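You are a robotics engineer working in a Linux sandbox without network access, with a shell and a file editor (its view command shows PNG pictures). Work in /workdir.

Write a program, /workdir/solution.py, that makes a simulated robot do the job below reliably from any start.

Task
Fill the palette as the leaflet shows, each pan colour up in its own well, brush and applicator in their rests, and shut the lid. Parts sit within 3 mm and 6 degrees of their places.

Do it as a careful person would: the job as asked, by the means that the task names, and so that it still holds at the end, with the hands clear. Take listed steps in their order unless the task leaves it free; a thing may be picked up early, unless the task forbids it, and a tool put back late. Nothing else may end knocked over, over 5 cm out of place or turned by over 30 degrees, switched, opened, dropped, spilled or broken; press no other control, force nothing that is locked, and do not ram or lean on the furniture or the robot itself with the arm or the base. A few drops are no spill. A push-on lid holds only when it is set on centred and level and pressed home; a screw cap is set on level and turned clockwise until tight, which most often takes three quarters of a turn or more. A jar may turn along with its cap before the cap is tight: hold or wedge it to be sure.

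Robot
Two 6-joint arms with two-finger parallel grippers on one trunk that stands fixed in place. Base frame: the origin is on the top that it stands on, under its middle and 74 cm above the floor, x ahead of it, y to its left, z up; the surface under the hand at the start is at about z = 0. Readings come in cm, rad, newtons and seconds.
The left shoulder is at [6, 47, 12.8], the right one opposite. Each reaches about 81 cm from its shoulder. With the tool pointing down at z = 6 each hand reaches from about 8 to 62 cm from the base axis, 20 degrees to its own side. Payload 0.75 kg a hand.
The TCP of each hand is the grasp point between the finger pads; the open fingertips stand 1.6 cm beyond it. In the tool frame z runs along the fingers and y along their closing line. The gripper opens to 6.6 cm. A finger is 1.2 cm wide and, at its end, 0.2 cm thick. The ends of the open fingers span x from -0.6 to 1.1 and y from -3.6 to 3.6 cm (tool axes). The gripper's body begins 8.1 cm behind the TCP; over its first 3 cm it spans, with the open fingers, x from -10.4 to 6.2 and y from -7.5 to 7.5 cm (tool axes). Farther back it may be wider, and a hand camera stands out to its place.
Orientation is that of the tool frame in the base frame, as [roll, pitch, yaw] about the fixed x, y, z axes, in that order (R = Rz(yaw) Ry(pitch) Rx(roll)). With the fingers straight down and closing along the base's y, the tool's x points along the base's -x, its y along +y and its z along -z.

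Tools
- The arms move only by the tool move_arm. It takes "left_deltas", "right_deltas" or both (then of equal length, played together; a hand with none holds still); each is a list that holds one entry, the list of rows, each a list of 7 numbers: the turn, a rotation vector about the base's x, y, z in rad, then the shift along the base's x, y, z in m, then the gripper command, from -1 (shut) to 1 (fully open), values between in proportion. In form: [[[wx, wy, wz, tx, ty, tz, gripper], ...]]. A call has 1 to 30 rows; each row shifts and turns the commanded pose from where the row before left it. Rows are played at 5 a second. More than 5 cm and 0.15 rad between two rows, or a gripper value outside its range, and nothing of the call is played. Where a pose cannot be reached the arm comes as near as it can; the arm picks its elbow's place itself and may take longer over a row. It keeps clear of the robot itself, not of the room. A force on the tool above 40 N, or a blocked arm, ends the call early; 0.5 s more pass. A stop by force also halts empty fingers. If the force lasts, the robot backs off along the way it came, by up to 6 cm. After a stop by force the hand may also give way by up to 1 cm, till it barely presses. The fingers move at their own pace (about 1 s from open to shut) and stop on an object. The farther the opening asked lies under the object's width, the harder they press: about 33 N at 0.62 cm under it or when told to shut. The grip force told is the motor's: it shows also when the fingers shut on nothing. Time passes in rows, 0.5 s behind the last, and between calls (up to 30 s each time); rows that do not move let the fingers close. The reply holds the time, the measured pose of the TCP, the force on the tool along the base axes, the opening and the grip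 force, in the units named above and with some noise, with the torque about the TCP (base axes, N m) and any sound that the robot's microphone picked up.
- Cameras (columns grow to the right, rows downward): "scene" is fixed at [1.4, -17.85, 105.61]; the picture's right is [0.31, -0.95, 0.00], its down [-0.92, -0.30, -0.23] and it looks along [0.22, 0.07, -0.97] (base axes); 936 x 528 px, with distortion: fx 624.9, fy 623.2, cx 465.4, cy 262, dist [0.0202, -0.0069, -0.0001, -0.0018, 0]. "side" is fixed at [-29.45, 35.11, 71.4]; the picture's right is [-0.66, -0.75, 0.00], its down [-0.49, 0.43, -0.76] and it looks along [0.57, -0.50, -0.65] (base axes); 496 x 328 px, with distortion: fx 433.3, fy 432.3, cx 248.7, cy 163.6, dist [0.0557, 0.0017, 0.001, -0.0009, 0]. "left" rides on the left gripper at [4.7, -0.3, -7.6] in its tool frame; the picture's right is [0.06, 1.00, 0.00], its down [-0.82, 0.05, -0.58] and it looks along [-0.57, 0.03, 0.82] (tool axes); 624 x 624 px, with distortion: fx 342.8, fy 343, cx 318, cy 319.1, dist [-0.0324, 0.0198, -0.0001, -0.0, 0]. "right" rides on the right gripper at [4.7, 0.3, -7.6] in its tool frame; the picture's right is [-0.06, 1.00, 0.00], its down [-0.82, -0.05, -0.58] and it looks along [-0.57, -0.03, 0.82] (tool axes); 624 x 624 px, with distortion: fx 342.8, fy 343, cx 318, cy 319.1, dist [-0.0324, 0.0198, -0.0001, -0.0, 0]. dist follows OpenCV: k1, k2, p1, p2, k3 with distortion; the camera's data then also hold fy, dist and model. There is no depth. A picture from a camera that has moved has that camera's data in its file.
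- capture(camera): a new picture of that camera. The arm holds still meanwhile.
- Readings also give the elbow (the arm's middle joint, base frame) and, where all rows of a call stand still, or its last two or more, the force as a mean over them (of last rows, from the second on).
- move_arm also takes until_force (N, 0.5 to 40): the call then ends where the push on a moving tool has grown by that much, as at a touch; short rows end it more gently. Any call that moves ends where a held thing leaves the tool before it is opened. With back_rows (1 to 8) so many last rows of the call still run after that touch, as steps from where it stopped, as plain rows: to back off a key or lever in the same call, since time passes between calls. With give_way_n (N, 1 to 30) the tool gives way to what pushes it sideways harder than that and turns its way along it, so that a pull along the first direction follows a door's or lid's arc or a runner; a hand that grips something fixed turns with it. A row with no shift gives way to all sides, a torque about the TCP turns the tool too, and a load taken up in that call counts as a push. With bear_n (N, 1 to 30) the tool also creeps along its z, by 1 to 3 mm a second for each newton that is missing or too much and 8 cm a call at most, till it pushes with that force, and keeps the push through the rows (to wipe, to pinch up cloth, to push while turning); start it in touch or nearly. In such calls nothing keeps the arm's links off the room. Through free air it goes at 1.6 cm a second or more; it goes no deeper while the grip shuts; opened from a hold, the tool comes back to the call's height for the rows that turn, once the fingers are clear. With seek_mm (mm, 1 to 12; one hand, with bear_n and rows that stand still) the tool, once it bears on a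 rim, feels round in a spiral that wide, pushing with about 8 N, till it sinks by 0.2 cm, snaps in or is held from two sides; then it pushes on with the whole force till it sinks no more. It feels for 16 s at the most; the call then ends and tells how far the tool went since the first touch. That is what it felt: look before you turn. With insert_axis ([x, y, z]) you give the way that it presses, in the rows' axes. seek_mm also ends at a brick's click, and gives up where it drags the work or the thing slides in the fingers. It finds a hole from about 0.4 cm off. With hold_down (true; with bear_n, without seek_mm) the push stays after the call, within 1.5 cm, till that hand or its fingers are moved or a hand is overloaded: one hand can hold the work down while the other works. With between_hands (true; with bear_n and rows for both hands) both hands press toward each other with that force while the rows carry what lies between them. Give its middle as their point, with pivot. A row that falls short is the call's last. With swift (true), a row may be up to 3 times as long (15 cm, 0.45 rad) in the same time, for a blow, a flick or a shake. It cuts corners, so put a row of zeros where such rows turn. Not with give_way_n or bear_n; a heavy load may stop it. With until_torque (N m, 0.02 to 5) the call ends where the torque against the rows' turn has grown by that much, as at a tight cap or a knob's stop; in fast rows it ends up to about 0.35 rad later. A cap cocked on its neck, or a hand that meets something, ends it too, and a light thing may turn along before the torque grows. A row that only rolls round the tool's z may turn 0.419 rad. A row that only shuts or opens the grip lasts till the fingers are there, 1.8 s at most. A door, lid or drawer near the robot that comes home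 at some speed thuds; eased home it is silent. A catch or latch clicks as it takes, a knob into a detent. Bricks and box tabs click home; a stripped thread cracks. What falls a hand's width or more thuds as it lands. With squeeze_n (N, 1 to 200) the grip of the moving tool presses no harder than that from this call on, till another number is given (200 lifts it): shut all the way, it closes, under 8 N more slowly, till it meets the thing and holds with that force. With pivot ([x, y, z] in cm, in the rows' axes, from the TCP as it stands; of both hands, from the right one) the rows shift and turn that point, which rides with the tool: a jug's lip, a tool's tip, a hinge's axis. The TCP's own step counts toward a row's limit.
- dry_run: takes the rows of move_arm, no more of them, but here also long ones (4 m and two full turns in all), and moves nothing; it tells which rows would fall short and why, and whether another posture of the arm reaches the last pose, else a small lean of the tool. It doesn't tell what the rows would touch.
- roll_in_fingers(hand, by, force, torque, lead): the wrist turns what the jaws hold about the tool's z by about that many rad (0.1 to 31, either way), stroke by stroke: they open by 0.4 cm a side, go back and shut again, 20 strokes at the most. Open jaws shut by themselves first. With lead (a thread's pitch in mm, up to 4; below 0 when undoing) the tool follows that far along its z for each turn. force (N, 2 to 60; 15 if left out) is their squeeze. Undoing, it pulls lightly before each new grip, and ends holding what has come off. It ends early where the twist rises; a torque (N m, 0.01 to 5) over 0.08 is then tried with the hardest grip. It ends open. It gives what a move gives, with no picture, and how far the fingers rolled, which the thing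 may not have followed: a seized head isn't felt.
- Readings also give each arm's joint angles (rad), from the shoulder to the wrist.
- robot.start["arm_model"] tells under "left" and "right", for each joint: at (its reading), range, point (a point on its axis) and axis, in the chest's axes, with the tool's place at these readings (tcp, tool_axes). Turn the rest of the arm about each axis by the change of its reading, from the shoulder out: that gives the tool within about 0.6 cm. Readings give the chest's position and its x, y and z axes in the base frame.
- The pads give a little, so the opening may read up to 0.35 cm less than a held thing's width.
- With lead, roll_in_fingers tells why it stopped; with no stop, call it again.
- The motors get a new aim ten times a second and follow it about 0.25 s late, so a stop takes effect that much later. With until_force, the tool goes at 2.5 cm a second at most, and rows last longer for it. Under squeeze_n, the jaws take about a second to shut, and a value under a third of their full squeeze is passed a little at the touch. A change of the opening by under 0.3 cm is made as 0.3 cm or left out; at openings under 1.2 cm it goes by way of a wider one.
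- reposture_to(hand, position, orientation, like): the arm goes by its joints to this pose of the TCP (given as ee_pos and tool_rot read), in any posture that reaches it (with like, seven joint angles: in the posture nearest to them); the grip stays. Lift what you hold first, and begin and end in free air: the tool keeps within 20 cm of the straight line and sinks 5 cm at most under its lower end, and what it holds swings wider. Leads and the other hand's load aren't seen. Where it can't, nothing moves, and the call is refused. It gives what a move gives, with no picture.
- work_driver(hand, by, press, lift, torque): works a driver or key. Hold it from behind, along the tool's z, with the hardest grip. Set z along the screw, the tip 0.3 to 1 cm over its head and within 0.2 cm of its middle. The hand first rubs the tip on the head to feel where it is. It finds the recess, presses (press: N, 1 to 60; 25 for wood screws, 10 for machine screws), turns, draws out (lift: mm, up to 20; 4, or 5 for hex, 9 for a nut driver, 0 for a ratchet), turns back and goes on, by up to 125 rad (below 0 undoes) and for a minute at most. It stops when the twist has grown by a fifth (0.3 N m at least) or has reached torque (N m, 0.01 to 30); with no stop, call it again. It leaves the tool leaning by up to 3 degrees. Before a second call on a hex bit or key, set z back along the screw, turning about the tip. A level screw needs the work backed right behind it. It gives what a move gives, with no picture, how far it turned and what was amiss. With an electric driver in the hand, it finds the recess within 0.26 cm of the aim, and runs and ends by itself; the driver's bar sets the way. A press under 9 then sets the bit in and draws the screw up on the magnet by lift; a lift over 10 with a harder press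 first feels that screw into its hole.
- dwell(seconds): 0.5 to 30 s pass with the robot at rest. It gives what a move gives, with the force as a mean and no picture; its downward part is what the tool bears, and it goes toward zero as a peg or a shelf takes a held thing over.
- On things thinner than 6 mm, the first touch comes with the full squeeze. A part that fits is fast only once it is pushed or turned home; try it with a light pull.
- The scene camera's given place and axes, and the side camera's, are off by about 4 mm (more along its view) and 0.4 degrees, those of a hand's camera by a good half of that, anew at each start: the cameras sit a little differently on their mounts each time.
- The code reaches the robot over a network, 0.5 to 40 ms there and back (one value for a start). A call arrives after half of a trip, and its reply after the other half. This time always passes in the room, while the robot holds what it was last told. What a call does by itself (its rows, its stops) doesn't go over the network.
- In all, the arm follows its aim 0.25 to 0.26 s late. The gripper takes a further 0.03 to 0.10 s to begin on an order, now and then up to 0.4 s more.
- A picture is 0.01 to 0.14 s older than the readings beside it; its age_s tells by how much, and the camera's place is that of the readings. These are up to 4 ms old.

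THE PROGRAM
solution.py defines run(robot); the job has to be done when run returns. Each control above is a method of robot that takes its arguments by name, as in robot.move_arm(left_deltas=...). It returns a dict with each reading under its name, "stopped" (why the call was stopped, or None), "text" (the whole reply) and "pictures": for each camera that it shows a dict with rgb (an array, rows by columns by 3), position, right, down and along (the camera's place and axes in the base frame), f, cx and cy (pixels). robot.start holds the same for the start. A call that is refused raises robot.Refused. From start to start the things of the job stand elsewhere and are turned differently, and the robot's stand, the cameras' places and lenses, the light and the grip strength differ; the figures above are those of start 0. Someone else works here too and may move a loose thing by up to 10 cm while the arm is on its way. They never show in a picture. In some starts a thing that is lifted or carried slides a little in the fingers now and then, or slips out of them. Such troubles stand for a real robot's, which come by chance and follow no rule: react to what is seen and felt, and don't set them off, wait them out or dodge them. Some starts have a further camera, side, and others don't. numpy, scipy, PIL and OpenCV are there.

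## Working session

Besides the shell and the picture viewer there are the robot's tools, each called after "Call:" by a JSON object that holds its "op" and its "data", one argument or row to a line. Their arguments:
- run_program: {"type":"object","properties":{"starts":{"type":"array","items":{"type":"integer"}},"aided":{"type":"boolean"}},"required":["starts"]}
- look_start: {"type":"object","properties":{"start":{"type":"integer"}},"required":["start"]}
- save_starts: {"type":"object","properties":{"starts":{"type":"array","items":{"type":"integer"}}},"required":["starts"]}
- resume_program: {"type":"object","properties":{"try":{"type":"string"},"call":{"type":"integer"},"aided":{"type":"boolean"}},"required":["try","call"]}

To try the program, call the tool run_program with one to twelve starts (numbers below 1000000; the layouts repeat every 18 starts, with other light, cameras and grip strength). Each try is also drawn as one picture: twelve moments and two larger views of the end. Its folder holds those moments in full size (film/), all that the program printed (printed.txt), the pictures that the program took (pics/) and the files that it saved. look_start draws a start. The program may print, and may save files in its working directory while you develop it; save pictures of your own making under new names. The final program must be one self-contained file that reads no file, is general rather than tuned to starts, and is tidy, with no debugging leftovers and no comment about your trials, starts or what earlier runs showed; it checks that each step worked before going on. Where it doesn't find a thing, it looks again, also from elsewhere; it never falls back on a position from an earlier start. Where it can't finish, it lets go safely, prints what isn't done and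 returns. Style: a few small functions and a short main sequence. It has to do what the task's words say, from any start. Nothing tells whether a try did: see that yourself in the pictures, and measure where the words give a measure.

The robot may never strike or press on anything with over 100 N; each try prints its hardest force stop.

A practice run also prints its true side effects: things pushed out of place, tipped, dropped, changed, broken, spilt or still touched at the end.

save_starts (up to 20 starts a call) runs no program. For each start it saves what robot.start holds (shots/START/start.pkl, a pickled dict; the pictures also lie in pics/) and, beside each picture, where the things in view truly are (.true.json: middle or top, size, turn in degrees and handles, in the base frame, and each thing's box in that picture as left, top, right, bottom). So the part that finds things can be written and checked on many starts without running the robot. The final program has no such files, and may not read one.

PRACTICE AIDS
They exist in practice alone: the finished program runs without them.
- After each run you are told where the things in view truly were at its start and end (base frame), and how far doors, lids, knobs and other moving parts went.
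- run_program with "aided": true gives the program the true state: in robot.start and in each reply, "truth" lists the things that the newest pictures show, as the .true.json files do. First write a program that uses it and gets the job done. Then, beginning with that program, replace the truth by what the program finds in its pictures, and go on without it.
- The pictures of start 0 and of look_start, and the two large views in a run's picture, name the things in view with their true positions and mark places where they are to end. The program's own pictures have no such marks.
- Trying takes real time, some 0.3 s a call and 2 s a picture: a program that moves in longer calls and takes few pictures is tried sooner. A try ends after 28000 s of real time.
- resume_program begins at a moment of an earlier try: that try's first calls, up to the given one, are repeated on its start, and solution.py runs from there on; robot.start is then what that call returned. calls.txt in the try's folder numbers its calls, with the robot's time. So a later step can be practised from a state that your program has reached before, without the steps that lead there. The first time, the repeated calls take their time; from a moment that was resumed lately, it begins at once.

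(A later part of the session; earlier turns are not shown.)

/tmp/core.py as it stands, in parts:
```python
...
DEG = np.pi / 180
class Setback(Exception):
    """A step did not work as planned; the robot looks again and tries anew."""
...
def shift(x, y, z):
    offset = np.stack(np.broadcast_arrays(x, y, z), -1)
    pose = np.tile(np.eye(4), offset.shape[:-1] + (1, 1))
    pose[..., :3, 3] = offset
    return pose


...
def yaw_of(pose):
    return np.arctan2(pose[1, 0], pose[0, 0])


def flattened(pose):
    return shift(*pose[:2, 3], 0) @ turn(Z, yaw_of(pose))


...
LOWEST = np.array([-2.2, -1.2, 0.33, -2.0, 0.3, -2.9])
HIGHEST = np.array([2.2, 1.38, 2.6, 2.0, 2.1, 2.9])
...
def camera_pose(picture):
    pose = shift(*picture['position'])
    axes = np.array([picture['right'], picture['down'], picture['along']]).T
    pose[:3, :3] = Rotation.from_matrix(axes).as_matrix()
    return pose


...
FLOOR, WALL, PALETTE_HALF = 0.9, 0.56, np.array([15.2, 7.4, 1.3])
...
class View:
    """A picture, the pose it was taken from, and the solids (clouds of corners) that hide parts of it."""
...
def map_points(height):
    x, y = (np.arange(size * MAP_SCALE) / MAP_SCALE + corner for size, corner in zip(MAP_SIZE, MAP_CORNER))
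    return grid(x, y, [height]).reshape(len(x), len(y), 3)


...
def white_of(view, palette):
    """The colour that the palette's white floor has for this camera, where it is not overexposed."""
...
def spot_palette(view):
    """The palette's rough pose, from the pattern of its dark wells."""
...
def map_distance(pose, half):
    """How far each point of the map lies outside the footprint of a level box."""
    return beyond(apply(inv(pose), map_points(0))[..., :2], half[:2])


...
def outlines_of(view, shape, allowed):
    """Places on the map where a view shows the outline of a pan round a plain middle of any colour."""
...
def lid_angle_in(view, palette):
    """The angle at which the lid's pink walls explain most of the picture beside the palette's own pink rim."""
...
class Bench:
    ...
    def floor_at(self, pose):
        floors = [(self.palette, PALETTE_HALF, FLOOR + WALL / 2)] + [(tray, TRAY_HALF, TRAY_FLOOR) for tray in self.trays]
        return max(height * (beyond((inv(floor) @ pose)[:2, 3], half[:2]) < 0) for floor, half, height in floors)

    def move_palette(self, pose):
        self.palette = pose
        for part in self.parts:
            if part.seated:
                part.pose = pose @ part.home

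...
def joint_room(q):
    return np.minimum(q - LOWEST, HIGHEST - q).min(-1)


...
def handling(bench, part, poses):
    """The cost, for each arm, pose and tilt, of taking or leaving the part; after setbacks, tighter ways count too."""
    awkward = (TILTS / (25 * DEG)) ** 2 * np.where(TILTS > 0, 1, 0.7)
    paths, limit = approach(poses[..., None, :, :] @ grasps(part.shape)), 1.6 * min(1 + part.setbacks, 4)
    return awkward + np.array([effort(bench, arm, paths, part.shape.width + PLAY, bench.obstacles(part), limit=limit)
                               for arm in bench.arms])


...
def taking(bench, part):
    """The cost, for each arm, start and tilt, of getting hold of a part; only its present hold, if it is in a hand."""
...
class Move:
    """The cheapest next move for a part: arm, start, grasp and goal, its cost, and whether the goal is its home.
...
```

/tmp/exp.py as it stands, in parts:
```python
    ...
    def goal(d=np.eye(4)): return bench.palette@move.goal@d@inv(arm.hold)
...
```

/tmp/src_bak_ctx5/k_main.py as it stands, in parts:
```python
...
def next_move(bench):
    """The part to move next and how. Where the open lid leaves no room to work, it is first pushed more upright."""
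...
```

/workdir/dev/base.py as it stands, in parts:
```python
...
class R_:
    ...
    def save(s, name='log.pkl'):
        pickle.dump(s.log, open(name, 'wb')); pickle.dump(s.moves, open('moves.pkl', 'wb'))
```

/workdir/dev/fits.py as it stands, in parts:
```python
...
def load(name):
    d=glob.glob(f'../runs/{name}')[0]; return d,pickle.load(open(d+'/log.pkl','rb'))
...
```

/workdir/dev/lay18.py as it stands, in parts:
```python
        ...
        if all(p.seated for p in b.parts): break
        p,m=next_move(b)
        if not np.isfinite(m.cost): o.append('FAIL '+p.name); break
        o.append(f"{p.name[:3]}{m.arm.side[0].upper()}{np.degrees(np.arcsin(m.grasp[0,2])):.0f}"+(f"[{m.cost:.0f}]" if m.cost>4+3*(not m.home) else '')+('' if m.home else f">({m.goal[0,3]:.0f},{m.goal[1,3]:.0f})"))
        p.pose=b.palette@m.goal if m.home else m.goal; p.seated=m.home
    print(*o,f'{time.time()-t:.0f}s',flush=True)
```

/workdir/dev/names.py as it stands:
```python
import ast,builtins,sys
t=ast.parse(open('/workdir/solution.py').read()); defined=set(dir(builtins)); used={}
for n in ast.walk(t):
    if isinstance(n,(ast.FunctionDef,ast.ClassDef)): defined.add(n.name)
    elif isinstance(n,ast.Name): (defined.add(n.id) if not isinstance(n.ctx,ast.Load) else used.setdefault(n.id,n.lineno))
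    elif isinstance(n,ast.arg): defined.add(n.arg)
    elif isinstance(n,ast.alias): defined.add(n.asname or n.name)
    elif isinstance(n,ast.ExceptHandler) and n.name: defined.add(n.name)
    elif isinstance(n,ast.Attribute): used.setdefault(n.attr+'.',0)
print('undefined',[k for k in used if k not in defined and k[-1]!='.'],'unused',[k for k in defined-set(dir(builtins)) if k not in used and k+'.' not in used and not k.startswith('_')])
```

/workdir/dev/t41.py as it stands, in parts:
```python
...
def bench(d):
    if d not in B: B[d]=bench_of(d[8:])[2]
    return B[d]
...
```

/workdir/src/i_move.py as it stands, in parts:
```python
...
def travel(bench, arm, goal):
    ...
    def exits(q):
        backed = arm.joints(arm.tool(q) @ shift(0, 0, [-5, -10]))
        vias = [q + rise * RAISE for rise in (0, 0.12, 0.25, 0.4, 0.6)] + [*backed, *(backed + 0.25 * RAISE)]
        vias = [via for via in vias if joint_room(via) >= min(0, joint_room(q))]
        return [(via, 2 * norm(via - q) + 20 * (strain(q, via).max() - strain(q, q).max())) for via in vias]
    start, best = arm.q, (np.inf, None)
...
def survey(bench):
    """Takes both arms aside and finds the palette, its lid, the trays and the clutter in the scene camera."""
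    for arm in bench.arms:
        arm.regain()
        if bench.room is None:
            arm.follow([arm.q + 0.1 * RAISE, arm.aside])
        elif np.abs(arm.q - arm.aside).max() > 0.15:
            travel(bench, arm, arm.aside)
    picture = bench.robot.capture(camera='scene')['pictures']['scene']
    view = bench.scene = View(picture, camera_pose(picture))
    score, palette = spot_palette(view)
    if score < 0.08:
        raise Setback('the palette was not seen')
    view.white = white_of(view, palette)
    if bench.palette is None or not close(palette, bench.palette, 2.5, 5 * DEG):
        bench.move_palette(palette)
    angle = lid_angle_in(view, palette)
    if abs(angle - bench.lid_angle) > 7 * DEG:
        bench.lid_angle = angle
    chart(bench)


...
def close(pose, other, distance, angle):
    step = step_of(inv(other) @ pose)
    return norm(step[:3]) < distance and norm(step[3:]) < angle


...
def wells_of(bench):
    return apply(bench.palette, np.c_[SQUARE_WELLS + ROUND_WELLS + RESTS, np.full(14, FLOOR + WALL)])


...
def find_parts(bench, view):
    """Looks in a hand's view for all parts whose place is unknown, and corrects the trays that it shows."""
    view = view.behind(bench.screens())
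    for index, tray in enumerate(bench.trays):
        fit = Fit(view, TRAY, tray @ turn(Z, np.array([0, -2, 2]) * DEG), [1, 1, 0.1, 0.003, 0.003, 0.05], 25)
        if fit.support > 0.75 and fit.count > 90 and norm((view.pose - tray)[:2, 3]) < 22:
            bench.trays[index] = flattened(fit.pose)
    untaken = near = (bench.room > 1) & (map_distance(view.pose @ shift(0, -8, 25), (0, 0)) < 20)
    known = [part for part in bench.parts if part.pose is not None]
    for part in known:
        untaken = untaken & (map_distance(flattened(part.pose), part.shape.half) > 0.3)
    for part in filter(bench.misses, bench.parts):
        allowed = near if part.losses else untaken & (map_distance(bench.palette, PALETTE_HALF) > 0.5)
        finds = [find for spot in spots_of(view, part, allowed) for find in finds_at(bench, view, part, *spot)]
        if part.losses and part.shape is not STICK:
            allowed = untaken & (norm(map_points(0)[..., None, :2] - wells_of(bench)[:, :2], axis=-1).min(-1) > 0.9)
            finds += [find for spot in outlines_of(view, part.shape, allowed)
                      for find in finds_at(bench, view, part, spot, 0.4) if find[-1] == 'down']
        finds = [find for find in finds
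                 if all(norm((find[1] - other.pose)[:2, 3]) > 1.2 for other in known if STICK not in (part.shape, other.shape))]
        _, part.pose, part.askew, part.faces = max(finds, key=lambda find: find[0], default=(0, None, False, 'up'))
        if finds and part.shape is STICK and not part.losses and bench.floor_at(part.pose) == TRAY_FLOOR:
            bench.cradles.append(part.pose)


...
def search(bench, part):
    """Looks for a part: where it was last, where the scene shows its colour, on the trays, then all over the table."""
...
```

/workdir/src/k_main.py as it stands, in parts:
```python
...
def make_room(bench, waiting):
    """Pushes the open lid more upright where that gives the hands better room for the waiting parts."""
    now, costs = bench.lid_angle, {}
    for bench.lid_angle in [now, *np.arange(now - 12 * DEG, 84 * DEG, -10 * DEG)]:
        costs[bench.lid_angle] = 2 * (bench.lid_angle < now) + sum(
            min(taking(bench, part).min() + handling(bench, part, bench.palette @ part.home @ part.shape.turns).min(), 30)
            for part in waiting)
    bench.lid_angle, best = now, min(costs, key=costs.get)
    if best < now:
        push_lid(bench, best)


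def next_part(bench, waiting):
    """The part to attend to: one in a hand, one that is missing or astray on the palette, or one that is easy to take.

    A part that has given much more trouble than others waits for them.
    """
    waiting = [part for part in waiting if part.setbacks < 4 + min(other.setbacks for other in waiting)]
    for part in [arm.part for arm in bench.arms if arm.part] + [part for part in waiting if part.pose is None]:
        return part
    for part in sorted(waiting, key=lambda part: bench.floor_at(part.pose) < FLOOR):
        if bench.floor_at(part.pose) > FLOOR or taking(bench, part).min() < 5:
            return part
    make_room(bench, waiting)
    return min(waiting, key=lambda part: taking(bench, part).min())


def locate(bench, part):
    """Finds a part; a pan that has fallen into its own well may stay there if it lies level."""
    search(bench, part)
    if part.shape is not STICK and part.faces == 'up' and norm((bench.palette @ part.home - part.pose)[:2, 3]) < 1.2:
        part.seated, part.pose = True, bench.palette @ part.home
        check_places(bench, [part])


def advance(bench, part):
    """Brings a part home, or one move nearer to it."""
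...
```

```bash
cd /workdir; cat > dev/t50.py <<'E'
from data import *
import json
from PIL import Image
def pic(f):
    d=json.load(open(f[:-3]+'json')); d['rgb']=np.array(Image.open(f).convert('RGB')); return d
for run in sys.argv[1:]:
    fs=sorted(glob.glob(f'../runs/{run}/pics/*scene.png'))
    o=[]
    for f in (fs[1 if len(fs)>2 else 0],fs[-1]):
        p=pic(f); v=View(p,camera_pose(p)); s,pal=spot_palette(v); v.white=white_of(v,pal)
        o.append(f'{s:.3f} {pal[:2,3]} {yaw_of(pal)/DEG:.0f} lid {lid_angle_in(v,pal)/DEG:.0f}')
    print(run,*o,sep=' | ',flush=True)
E
dev/pd t50.py $(ls runs | grep -E '^(030|027|025)')
```

```text
025_start36 | 0.289 [ 25.6 -12.2] 7 lid 116 | 0.130 [ 25.2 -12. ] 7 lid 0
025_start37 | 0.290 [ 26.8 -16.4] -175 lid 117 | 0.138 [ 26.4 -16.6] -175 lid 0
025_start38 | 0.259 [22.6 -8.6] -160 lid 116 | 0.197 [22.2 -8.4] -160 lid 118
025_start39 | 0.270 [ 26.2 -10.2] 12 lid 115 | 0.161 [ 25.8 -10. ] 12 lid 0
025_start40 | 0.248 [ 34.2 -14.8] -98 lid 117 | 0.176 [ 33.2 -15.2] -98 lid 0
025_start41 | 0.297 [ 27.4 -18.8] 168 lid 116 | 0.138 [ 27.  -19.6] 168 lid 0
025_start42 | 0.274 [ 25.2 -11.2] -3 lid 117 | 0.105 [ 25.  -10.8] -3 lid 0
025_start43 | 0.271 [ 31.8 -17.8] 0 lid 115 | 0.272 [ 31.8 -17.8] 0 lid 115
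025_start45 | 0.236 [ 36. -15.] 90 lid 117 | 0.123 [ 35.8 -14.8] 90 lid 0
025_start46 | 0.289 [ 31.8 -13.4] -88 lid 115 | 0.140 [ 31.8 -13.4] -88 lid 0
025_start47 | 0.275 [26.  -7.2] 168 lid 116 | 0.130 [26. -7.] 168 lid 0
025_start51 | 0.254 [ 33.6 -20.2] -88 lid 115 | 0.141 [ 33.8 -19.8] -88 lid 0
027_start38 | 0.259 [22.6 -8.6] -160 lid 116 | 0.124 [22.4 -7.8] -160 lid 0
027_start43 | 0.271 [ 31.8 -17.8] 0 lid 115 | 0.167 [ 31.2 -18. ] 2 lid 0
027_start52 | 0.270 [ 27.2 -11.2] -168 lid 115 | 0.119 [ 26.8 -11. ] -168 lid 0
027_start53 | 0.265 [ 27.6 -21.6] 10 lid 117 | 0.131 [ 27.6 -21.6] 12 lid 0
027_start54 | 0.287 [ 25.4 -11.6] 7 lid 115 | 0.113 [ 25.2 -11.6] 10 lid 0
027_start55 | 0.293 [ 26.2 -16.8] -175 lid 114 | 0.133 [ 25.8 -16.6] -175 lid 0
027_start56 | 0.247 [23.4 -8.6] -160 lid 116 | 0.189 [23.  -7.8] -160 lid 117
027_start57 | 0.248 [26.2 -9.6] 12 lid 116 | 0.115 [26.  -9.4] 12 lid 0
030_start58 | 0.249 [ 34.8 -15.2] -98 lid 115 | 0.070 [ 33.8 -14.6] -100 lid 0
030_start59 | 0.310 [ 28.  -19.4] 168 lid 116 | 0.174 [ 27.4 -20. ] 168 lid 0
030_start60 | 0.265 [ 25.  -10.4] -3 lid 116 | 0.159 [24.8 -9.6] -5 lid 118
030_start61 | 0.262 [ 32.4 -17. ] 0 lid 116 | 0.115 [ 31.8 -17.4] 2 lid 0
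030_start62 | 0.299 [ 29.8 -13.8] 7 lid 115 | 0.128 [ 29.2 -14. ] 7 lid 0
030_start63 | 0.246 [ 35.8 -15.2] 90 lid 115 | 0.164 [ 35.4 -15.2] 90 lid 0
030_start64 | 0.283 [ 32.  -13.2] -88 lid 115 | 0.157 [ 31.2 -13.6] -88 lid 0
030_start65 | 0.280 [25.  -7.6] 168 lid 116 | 0.198 [25.4 -8. ] 168 lid 96
```

```bash
cd /workdir; python - <<'E'
import re
def sub(f,a,b):
    s=open(f).read(); assert s.count(a)==1,(f,a,s.count(a)); open(f,'w').write(s.replace(a,b))
sub('src/i_move.py','''    if score < 0.08:
        raise Setback('the palette was not seen')
    view.white = white_of(view, palette)
    if bench.palette is None or not close(palette, bench.palette, 2.5, 5 * DEG):
        bench.move_palette(palette)
''','''    if bench.palette is None or not close(palette, bench.palette, 2.5, 5 * DEG):
        palette = palette if score > 0.12 else bench.palette
        if palette is None:
            raise Setback('the palette was not seen')
        bench.move_palette(palette)
    view.white = white_of(view, palette)
''')
sub('src/i_move.py','''        vias = [via for via in vias if joint_room(via) >= min(0, joint_room(q))]
''','''        vias = np.clip(vias, np.minimum(LOWEST, q), np.maximum(HIGHEST, q))
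''')
sub('src/i_move.py','''near = (bench.room > 1) &''','''near = (bench.room > 1 - max(part.setbacks for part in bench.parts) / 2) &''')
E
grep -n "bench.room" src/*.py; cat runs/030_start60/note.txt | grep -n -E "MOVE|SETBACK|found|survey|lid" | tail -40 | cut -c1-170
```

```text
src/h_plan.py:33:    total = strain(np.maximum(bench.room_at(points), points[..., 2] - CLUTTER_HEIGHT))
src/h_plan.py:100:    room = bench.room_at(rim)
src/i_move.py:59:        if bench.room is None:
src/i_move.py:80:    trays, bench.room = map_table(bench.scene, bench.palette, [corners_of(pose, half + 1.5) for pose, half in solids])
src/i_move.py:187:    untaken = near = (bench.room > 1 - max(part.setbacks for part in bench.parts) / 2) & (map_distance(view.pose @ shift(0, -8, 25), (0, 0)) < 20)
src/i_move.py:238:    spots = [spot[:2, 3] for spot, _ in spots_of(bench.scene.behind(bench.screens()), part, bench.room > 0)]
src/i_move.py:241:    places += [place for place in grid([15., 30, 43], np.arange(-52., 30, 16)) if bench.room_at(place) > 0]
450:p294  2147s found []
451:p295  2153s found []
452:p296  2157s found ['applicator']
453:p296  2157s MOVE applicator right up tilt -10 cost 11.8 home 0.0s
454:p297  2164s    sight_part SETBACK the applicator was no longer where it had been
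455:p297  2164s    pick SETBACK the applicator was no longer where it had been
456:p298  2172s survey palette [24.96 -9.48] -2 lid 119
457:p299  2182s found []
458:p300  2193s found []
459:p301  2198s found []
460:p302  2204s found []
461:p303  2215s found []
462:p304  2222s found []
463:p305  2228s found []
464:p306  2234s found []
465:p307  2246s found []
466:p308  2254s found []
467:p309  2258s found []
468:p310  2264s found []
469:p311  2270s found []
470:p312  2280s found []
471:p313  2284s found []
472:p314  2292s found []
473:p315  2302s found []
474:p316  2308s found []
475:p317  2313s found []
476:p318  2323s found []
477:p319  2333s found []
478:p320  2340s found []
479:p321  2344s found []
480:p322  2350s found []
481:p323  2355s found []
482:p324  2363s found []
483:p325  2367s found []
484:p325  2367s    search SETBACK the applicator was not found
485:p326  2370s survey palette [24.96 -9.48] -2 lid 119
486:p327  2380s found []
487:p328  2391s found ['applicator']
488:p328  2391s MOVE applicator left up tilt -40 cost inf home 1.2s
489:p329  2397s survey palette [24.96 -9.48] -2 lid 119
```

```bash
cd /workdir; grep -n -E "MOVE applicator|SETBACK|found \['|lid pushed" runs/030_start60/note.txt | cut -c1-150 | head -60; python - <<'E'
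import glob
from PIL import Image
fs=sorted(glob.glob('/workdir/runs/030_start60/pics/*scene.png'))
a,b=Image.open(fs[1]),Image.open(fs[-1])
im=Image.new('RGB',(936,1056)); im.paste(a,(0,0)); im.paste(b,(0,528)); im.save('/tmp/m0.png')
E
```

```text
10:p8    62s found ['gold', 'blue', 'orange']
11:p9    73s found ['cream', 'gold', 'brown', 'blue', 'purple', 'grey', 'pink', 'orange', 'brush']
12:p10    84s found ['cream', 'gold', 'brown', 'green', 'blue', 'purple', 'red', 'teal', 'grey', 'pink', 'orange', 'brush', 'applicator']
13:p11    94s found ['cream', 'gold', 'brown', 'green', 'blue', 'black', 'purple', 'red', 'teal', 'grey', 'pink', 'orange', 'brush', 'applicator']
201:p83   644s MOVE applicator left up tilt -40 cost inf home 1.3s
205:p87   676s found ['applicator']
206:p87   676s MOVE applicator left up tilt -40 cost inf home 1.4s
208:p89   692s found ['applicator']
209:p89   692s MOVE applicator left up tilt 0 cost 21.6 [12.   22.    0.45] 1.4s
216:p92   723s MOVE applicator right up tilt 30 cost 15.5 home 1.4s
221:p94   744s    pick SETBACK the fingers missed the applicator
224:p97   765s found ['applicator']
225:p97   765s MOVE applicator left up tilt 10 cost 20.1 [12.   22.    0.45] 2.3s
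232:p100   789s MOVE applicator right up tilt 30 cost 15.5 home 1.6s
234:p102   802s    sight_part SETBACK the applicator was no longer where it had been
235:p102   802s    pick SETBACK the applicator was no longer where it had been
237:p104   819s found ['applicator']
238:p104   819s MOVE applicator left up tilt -40 cost inf home 1.6s
240:p106   835s found ['applicator']
241:p106   835s MOVE applicator left up tilt -40 cost inf home 1.3s
250:p115   898s found ['applicator']
251:p115   898s MOVE applicator left up tilt -40 cost inf home 0.0s
256:p120   927s found ['applicator']
257:p120   927s MOVE applicator left up tilt -40 cost inf home 1.2s
266:p129   988s found ['applicator']
267:p129   988s MOVE applicator left up tilt -40 cost inf home 1.3s
276:p138  1048s found ['applicator']
277:p138  1048s MOVE applicator left up tilt -40 cost inf home 0.0s
290:p151  1137s found ['applicator']
291:p151  1137s MOVE applicator right up tilt -10 cost 11.9 home 0.0s
292:p152  1144s    sight_part SETBACK the applicator was no longer where it had been
293:p152  1144s    pick SETBACK the applicator was no longer where it had been
322:p180  1352s    search SETBACK the applicator was not found
325:p183  1377s found ['applicator']
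326:p183  1377s MOVE applicator left up tilt -40 cost inf home 1.5s
328:p185  1394s found ['applicator']
329:p185  1394s MOVE applicator left up tilt -40 cost inf home 1.5s
332:p188  1415s found ['applicator']
333:p188  1415s MOVE applicator left up tilt -40 cost inf home 1.4s
338:p193  1451s found ['applicator']
339:p193  1451s MOVE applicator left up tilt -40 cost inf home 1.4s
348:p202  1513s found ['applicator']
349:p202  1513s MOVE applicator left up tilt -40 cost inf home 0.0s
358:p211  1572s found ['applicator']
359:p211  1572s MOVE applicator left up tilt -40 cost inf home 1.4s
368:p220  1634s found ['applicator']
369:p220  1634s MOVE applicator left up tilt -40 cost inf home 0.0s
378:p229  1694s found ['applicator']
379:p229  1694s MOVE applicator left up tilt -40 cost inf home 1.6s
388:p238  1757s found ['applicator']
389:p238  1757s MOVE applicator left up tilt -40 cost inf home 1.6s
398:p247  1818s found ['applicator']
399:p247  1818s MOVE applicator left up tilt -40 cost inf home 1.6s
408:p256  1882s found ['applicator']
409:p256  1882s MOVE applicator left up tilt -40 cost inf home 1.6s
418:p265  1943s found ['applicator']
419:p265  1943s MOVE applicator left up tilt -40 cost inf home 0.0s
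428:p274  2004s found ['applicator']
429:p274  2004s MOVE applicator left up tilt -40 cost inf home 0.0s
438:p283  2066s found ['applicator']
```

View /tmp/m0.png

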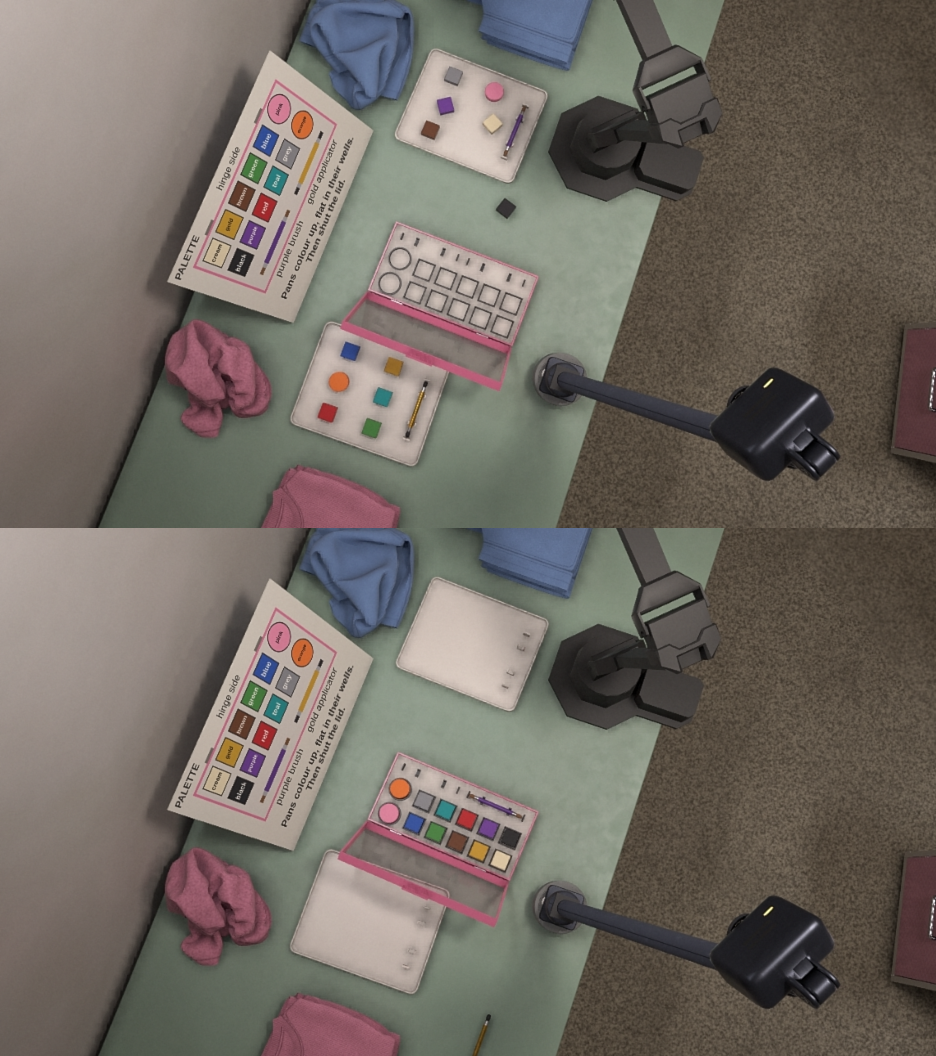

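```bash
cd /workdir; python - <<'E'
def sub(f,a,b):
    s=open(f).read(); assert s.count(a)==1,(f,a,s.count(a)); open(f,'w').write(s.replace(a,b))
sub('src/k_main.py','''        costs[bench.lid_angle] = 2 * (bench.lid_angle < now) + sum(
            min(taking(bench, part).min() + handling(bench, part, bench.palette @ part.home @ part.shape.turns).min(), 30)
            for part in waiting)
''','''        costs[bench.lid_angle] = 2 * (bench.lid_angle < now) + sum(min(Move(bench, part).cost, 30) for part in waiting)
''')
sub('src/k_main.py','''        if bench.floor_at(part.pose) > FLOOR or taking(bench, part).min() < 5:
            return part
    make_room(bench, waiting)
    return min(waiting, key=lambda part: taking(bench, part).min())
''','''        if bench.floor_at(part.pose) > FLOOR or taking(bench, part).min() < 5 and Move(bench, part).cost < 11:
            return part
    make_room(bench, waiting)
    return min(waiting, key=lambda part: Move(bench, part).cost)
''')
s=open('dev/lay18.py').read()
s=s.replace("p,m=next_move(b)","p=next_part(b,[p for p in b.parts if not p.seated]); m=Move(b,p)")
s=s.replace("p.pose=b.palette@m.goal if m.home else m.goal;","p.pose=b.palette@m.goal;")
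s=s.replace("m.goal[0,3]:.0f},{m.goal[1,3]:.0f}","(b.palette@m.goal)[0,3]:.0f},{(b.palette@m.goal)[1,3]:.0f}")
open('dev/lay18.py','w').write(s)
E
(timeout 500 dev/pd lay18.py 0 1 2 3 4 5 6 7 8 > /tmp/a1 2>&1 &) ; timeout 500 dev/pd lay18.py 9 10 11 12 13 14 15 16 17 > /tmp/a2 2>&1; sleep 15; cat /tmp/a1 /tmp/a2
```

```text
0: creR-10 golL-20[10]>(14,16) golR20 broR-10 greL0[7]>(14,16) greR20 blaR-10 purR0 redL20[4] teaL20 greR0 pinR-10 oraL30[6] bruR0 appL-10[8]>(14,16) appR20 LID97 bluL0[9]>(14,12) bluR-20[5] 41s
1: creR-10 golR-20 broR-10 greL0>(18,-4) greR-10 bluL0>(18,-4) bluR-10 blaR0 purR-20[5] redL-30[5] teaL-30[4] greR0 pinR-10 oraL-20 bruR0 appR-30[4] 8s
2: creR-10 golL20 broR-10 greL20 bluL20 blaR0 purR-10 redL10 teaL10 greR0 pinR-10 oraL-10 bruR0 appL-10 2s
3: creR-10 broR-10 greL0 blaR0 purR0 redL10 teaL-10[7]>(8,22) teaL10 greR0 pinR-10 oraL20[4] bruR0 appL-10[9]>(12,16) appR20[4] LID97 golL-10[11]>(8,14) golR-20[6] bluL-20[13]>(8,14) bluR-20[6] 29s
9: creR-10 golR-10 broR-10 greL0>(14,10) greR-10 bluR-20[5] blaR0 purR-10 redL0>(14,10) redR10 teaL-30[4] greR0 pinR-10 oraL10 bruR0 appR20 9s
10: creR-10 golR-10 broR-10 greL0>(18,-6) greR-10 bluL0>(18,-6) bluR-10 blaR0 purR-10 redL-20 teaR-30[4] greR0 pinR-10 oraL0>(18,-4) oraR0 bruR0 appR-20 9s
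11: creR-10 golL-30 greL-10 bluL-10 blaR0 purR-10 redL-10 teaL0 greR0 pinR-10 oraL0 bruR0 appL0 LID97 broR-20[6] 3s
12: creR-10 golR-10 broR-10 greL0>(18,-4) greR-10 bluL-10>(18,-4) bluR-10 blaR0 purR0 redL-20 teaR-30[4] greR0 pinR-10 oraL0>(18,-4) oraR0 bruR0 appR30[5] 9s
13: golR-10 broR-30[5] greL-20 bluL-10 blaR0 purR0 redL-20 teaL-10 greR0 pinR-10 oraL0 bruR0 appL0 LID107 creR-20 22s
14: creR-10 golR-20 broR-10 greL20 bluL20 blaR0 purR0 redL-10 teaL10 greR0 pinR-10 oraL10 bruR0 appL0 2s
15: creR-10 golR-10 broR20[5] greR-30[4] bluR-20 blaR0 purR-10 redL0>(16,-6) redR0 teaR-20 greR0 pinR-10 oraR-30 bruR0 appR10 4s
16: creR-10 golR-20 broR-10 greL30[5] bluL30[5] blaR0 redL20 teaL20 greR0 pinR-10 oraL10 bruR0 appL0 LID87 purR-10 2s
17: creR-10 golR20 broR-10 greL0>(14,6) greR-10 bluL-10>(14,6) bluR-10 blaR10 purR0 redL-10>(14,6) redR-10 teaR30[5] greR0 pinR-10 oraL0>(16,6) oraR0 bruR0 appR-20 15s
```

```bash
sleep 45; cat /tmp/a1 | tail -5
```

```text
2: creR-10 golL20 broR-10 greL20 bluL20 blaR0 purR-10 redL10 teaL10 greR0 pinR-10 oraL-10 bruR0 appL-10 2s
3: creR-10 broR-10 greL0 blaR0 purR0 redL10 teaL-10[7]>(8,22) teaL10 greR0 pinR-10 oraL20[4] bruR0 appL-10[9]>(12,16) appR20[4] LID97 golL-10[11]>(8,14) golR-20[6] bluL-20[13]>(8,14) bluR-20[6] 29s
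4: creR-20 golR-20 broR20[5] greL0>(16,-2) greR-10 bluL0>(16,-2) bluR-10 blaR0 purR0 redL0>(18,0) redR0 teaR-30 greR0 pinR-10 oraL0>(18,0) oraR0 bruR0 appR-20 11s
5: creR-20 golR-20 greL0>(18,-4) greR-10 bluL0>(18,-4) bluR-10 blaR-20[5] redL0>(26,-2) redR0 teaL-30 greR0 purR40[10] pinR-10 oraL-20 bruR0 appR-20 FAIL brown 13s
6: creR20 golL-30[9]>(10,18) golL0 broR-10 greL0[10]>(14,18) greR20[6] blaR0 purR0 redL10 teaL20[4] greR0 pinR-10 oraL30[6] bruR0 appL-10[11]>(14,18) appR20[6] LID97 bluL-10[11]>(10,14) bluR-20[7] 34s
```

```bash
cd /workdir; tail -2 /tmp/a1; python - <<'E'
def sub(f,a,b):
    s=open(f).read(); assert s.count(a)==1,(f,a,s.count(a)); open(f,'w').write(s.replace(a,b))
sub('src/i_move.py','''    untaken = near = (bench.room > 1 - max(part.setbacks for part in bench.parts) / 2) & (map_distance(view.pose @ shift(0, -8, 25), (0, 0)) < 20)
    known = [part for part in bench.parts if part.pose is not None]
    for part in known:
        untaken = untaken & (map_distance(flattened(part.pose), part.shape.half) > 0.3)
    for part in filter(bench.misses, bench.parts):
        allowed = near if part.losses else untaken & (map_distance(bench.palette, PALETTE_HALF) > 0.5)
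''','''    known = [part for part in bench.parts if part.pose is not None]
    untaken = np.all([map_distance(flattened(part.pose), part.shape.half) > 0.3 for part in known], 0)
    for part in filter(bench.misses, bench.parts):
        near = (bench.room > 1 - part.setbacks / 2) & (map_distance(view.pose @ shift(0, -8, 25), (0, 0)) < 20)
        allowed = near if part.losses else near & untaken & (map_distance(bench.palette, PALETTE_HALF) > 0.5)
''')
sub('src/i_move.py','''            allowed = untaken & (norm(map_points(0)[..., None, :2] - wells_of(bench)[:, :2], axis=-1).min(-1) > 0.9)
            finds += [find for spot in outlines_of(view, part.shape, allowed)
''','''            off_wells = norm(map_points(0)[..., None, :2] - wells_of(bench)[:, :2], axis=-1).min(-1) > 0.9
            finds += [find for spot in outlines_of(view, part.shape, near & untaken & off_wells)
''')
sub('src/k_main.py','''    """Finds a part; a pan that has fallen into its own well may stay there if it lies level."""
    search(bench, part)
''','''    """Finds a part; a pan that has fallen into its own well may stay there if it lies level.

    Where a part is hard to get at, the table round it counts as clear even if the scene camera does not show that.
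    """
    search(bench, part)
    if part.setbacks > 1:
        bench.room = np.maximum(bench.room, 4 - map_distance(flattened(part.pose), part.shape.half))
''')
E
dev/build; python dev/names.py
```

```text
7: creR-10 golR-20[4] broR-10 greL0>(12,10) greR-10 bluR-30[7] blaR-20 purR0 redL0>(12,10) redR10 teaR30[6] greR0 pinR-10 oraL0>(14,10) oraR10 bruR0 appR20 16s
8: creR-10 golL-10[10]>(14,12) golR20[5] broR-10 greL0[9]>(14,12) greR20[5] bluL-10[11]>(14,12) bluR20[5] blaR0 purR0 redL20[5] teaL0>(14,12) teaR10 greR0 pinR-10 oraL0>(16,12) oraR10 bruR0 appR20[4] 18s
1714 solution.py
undefined [] unused []
```

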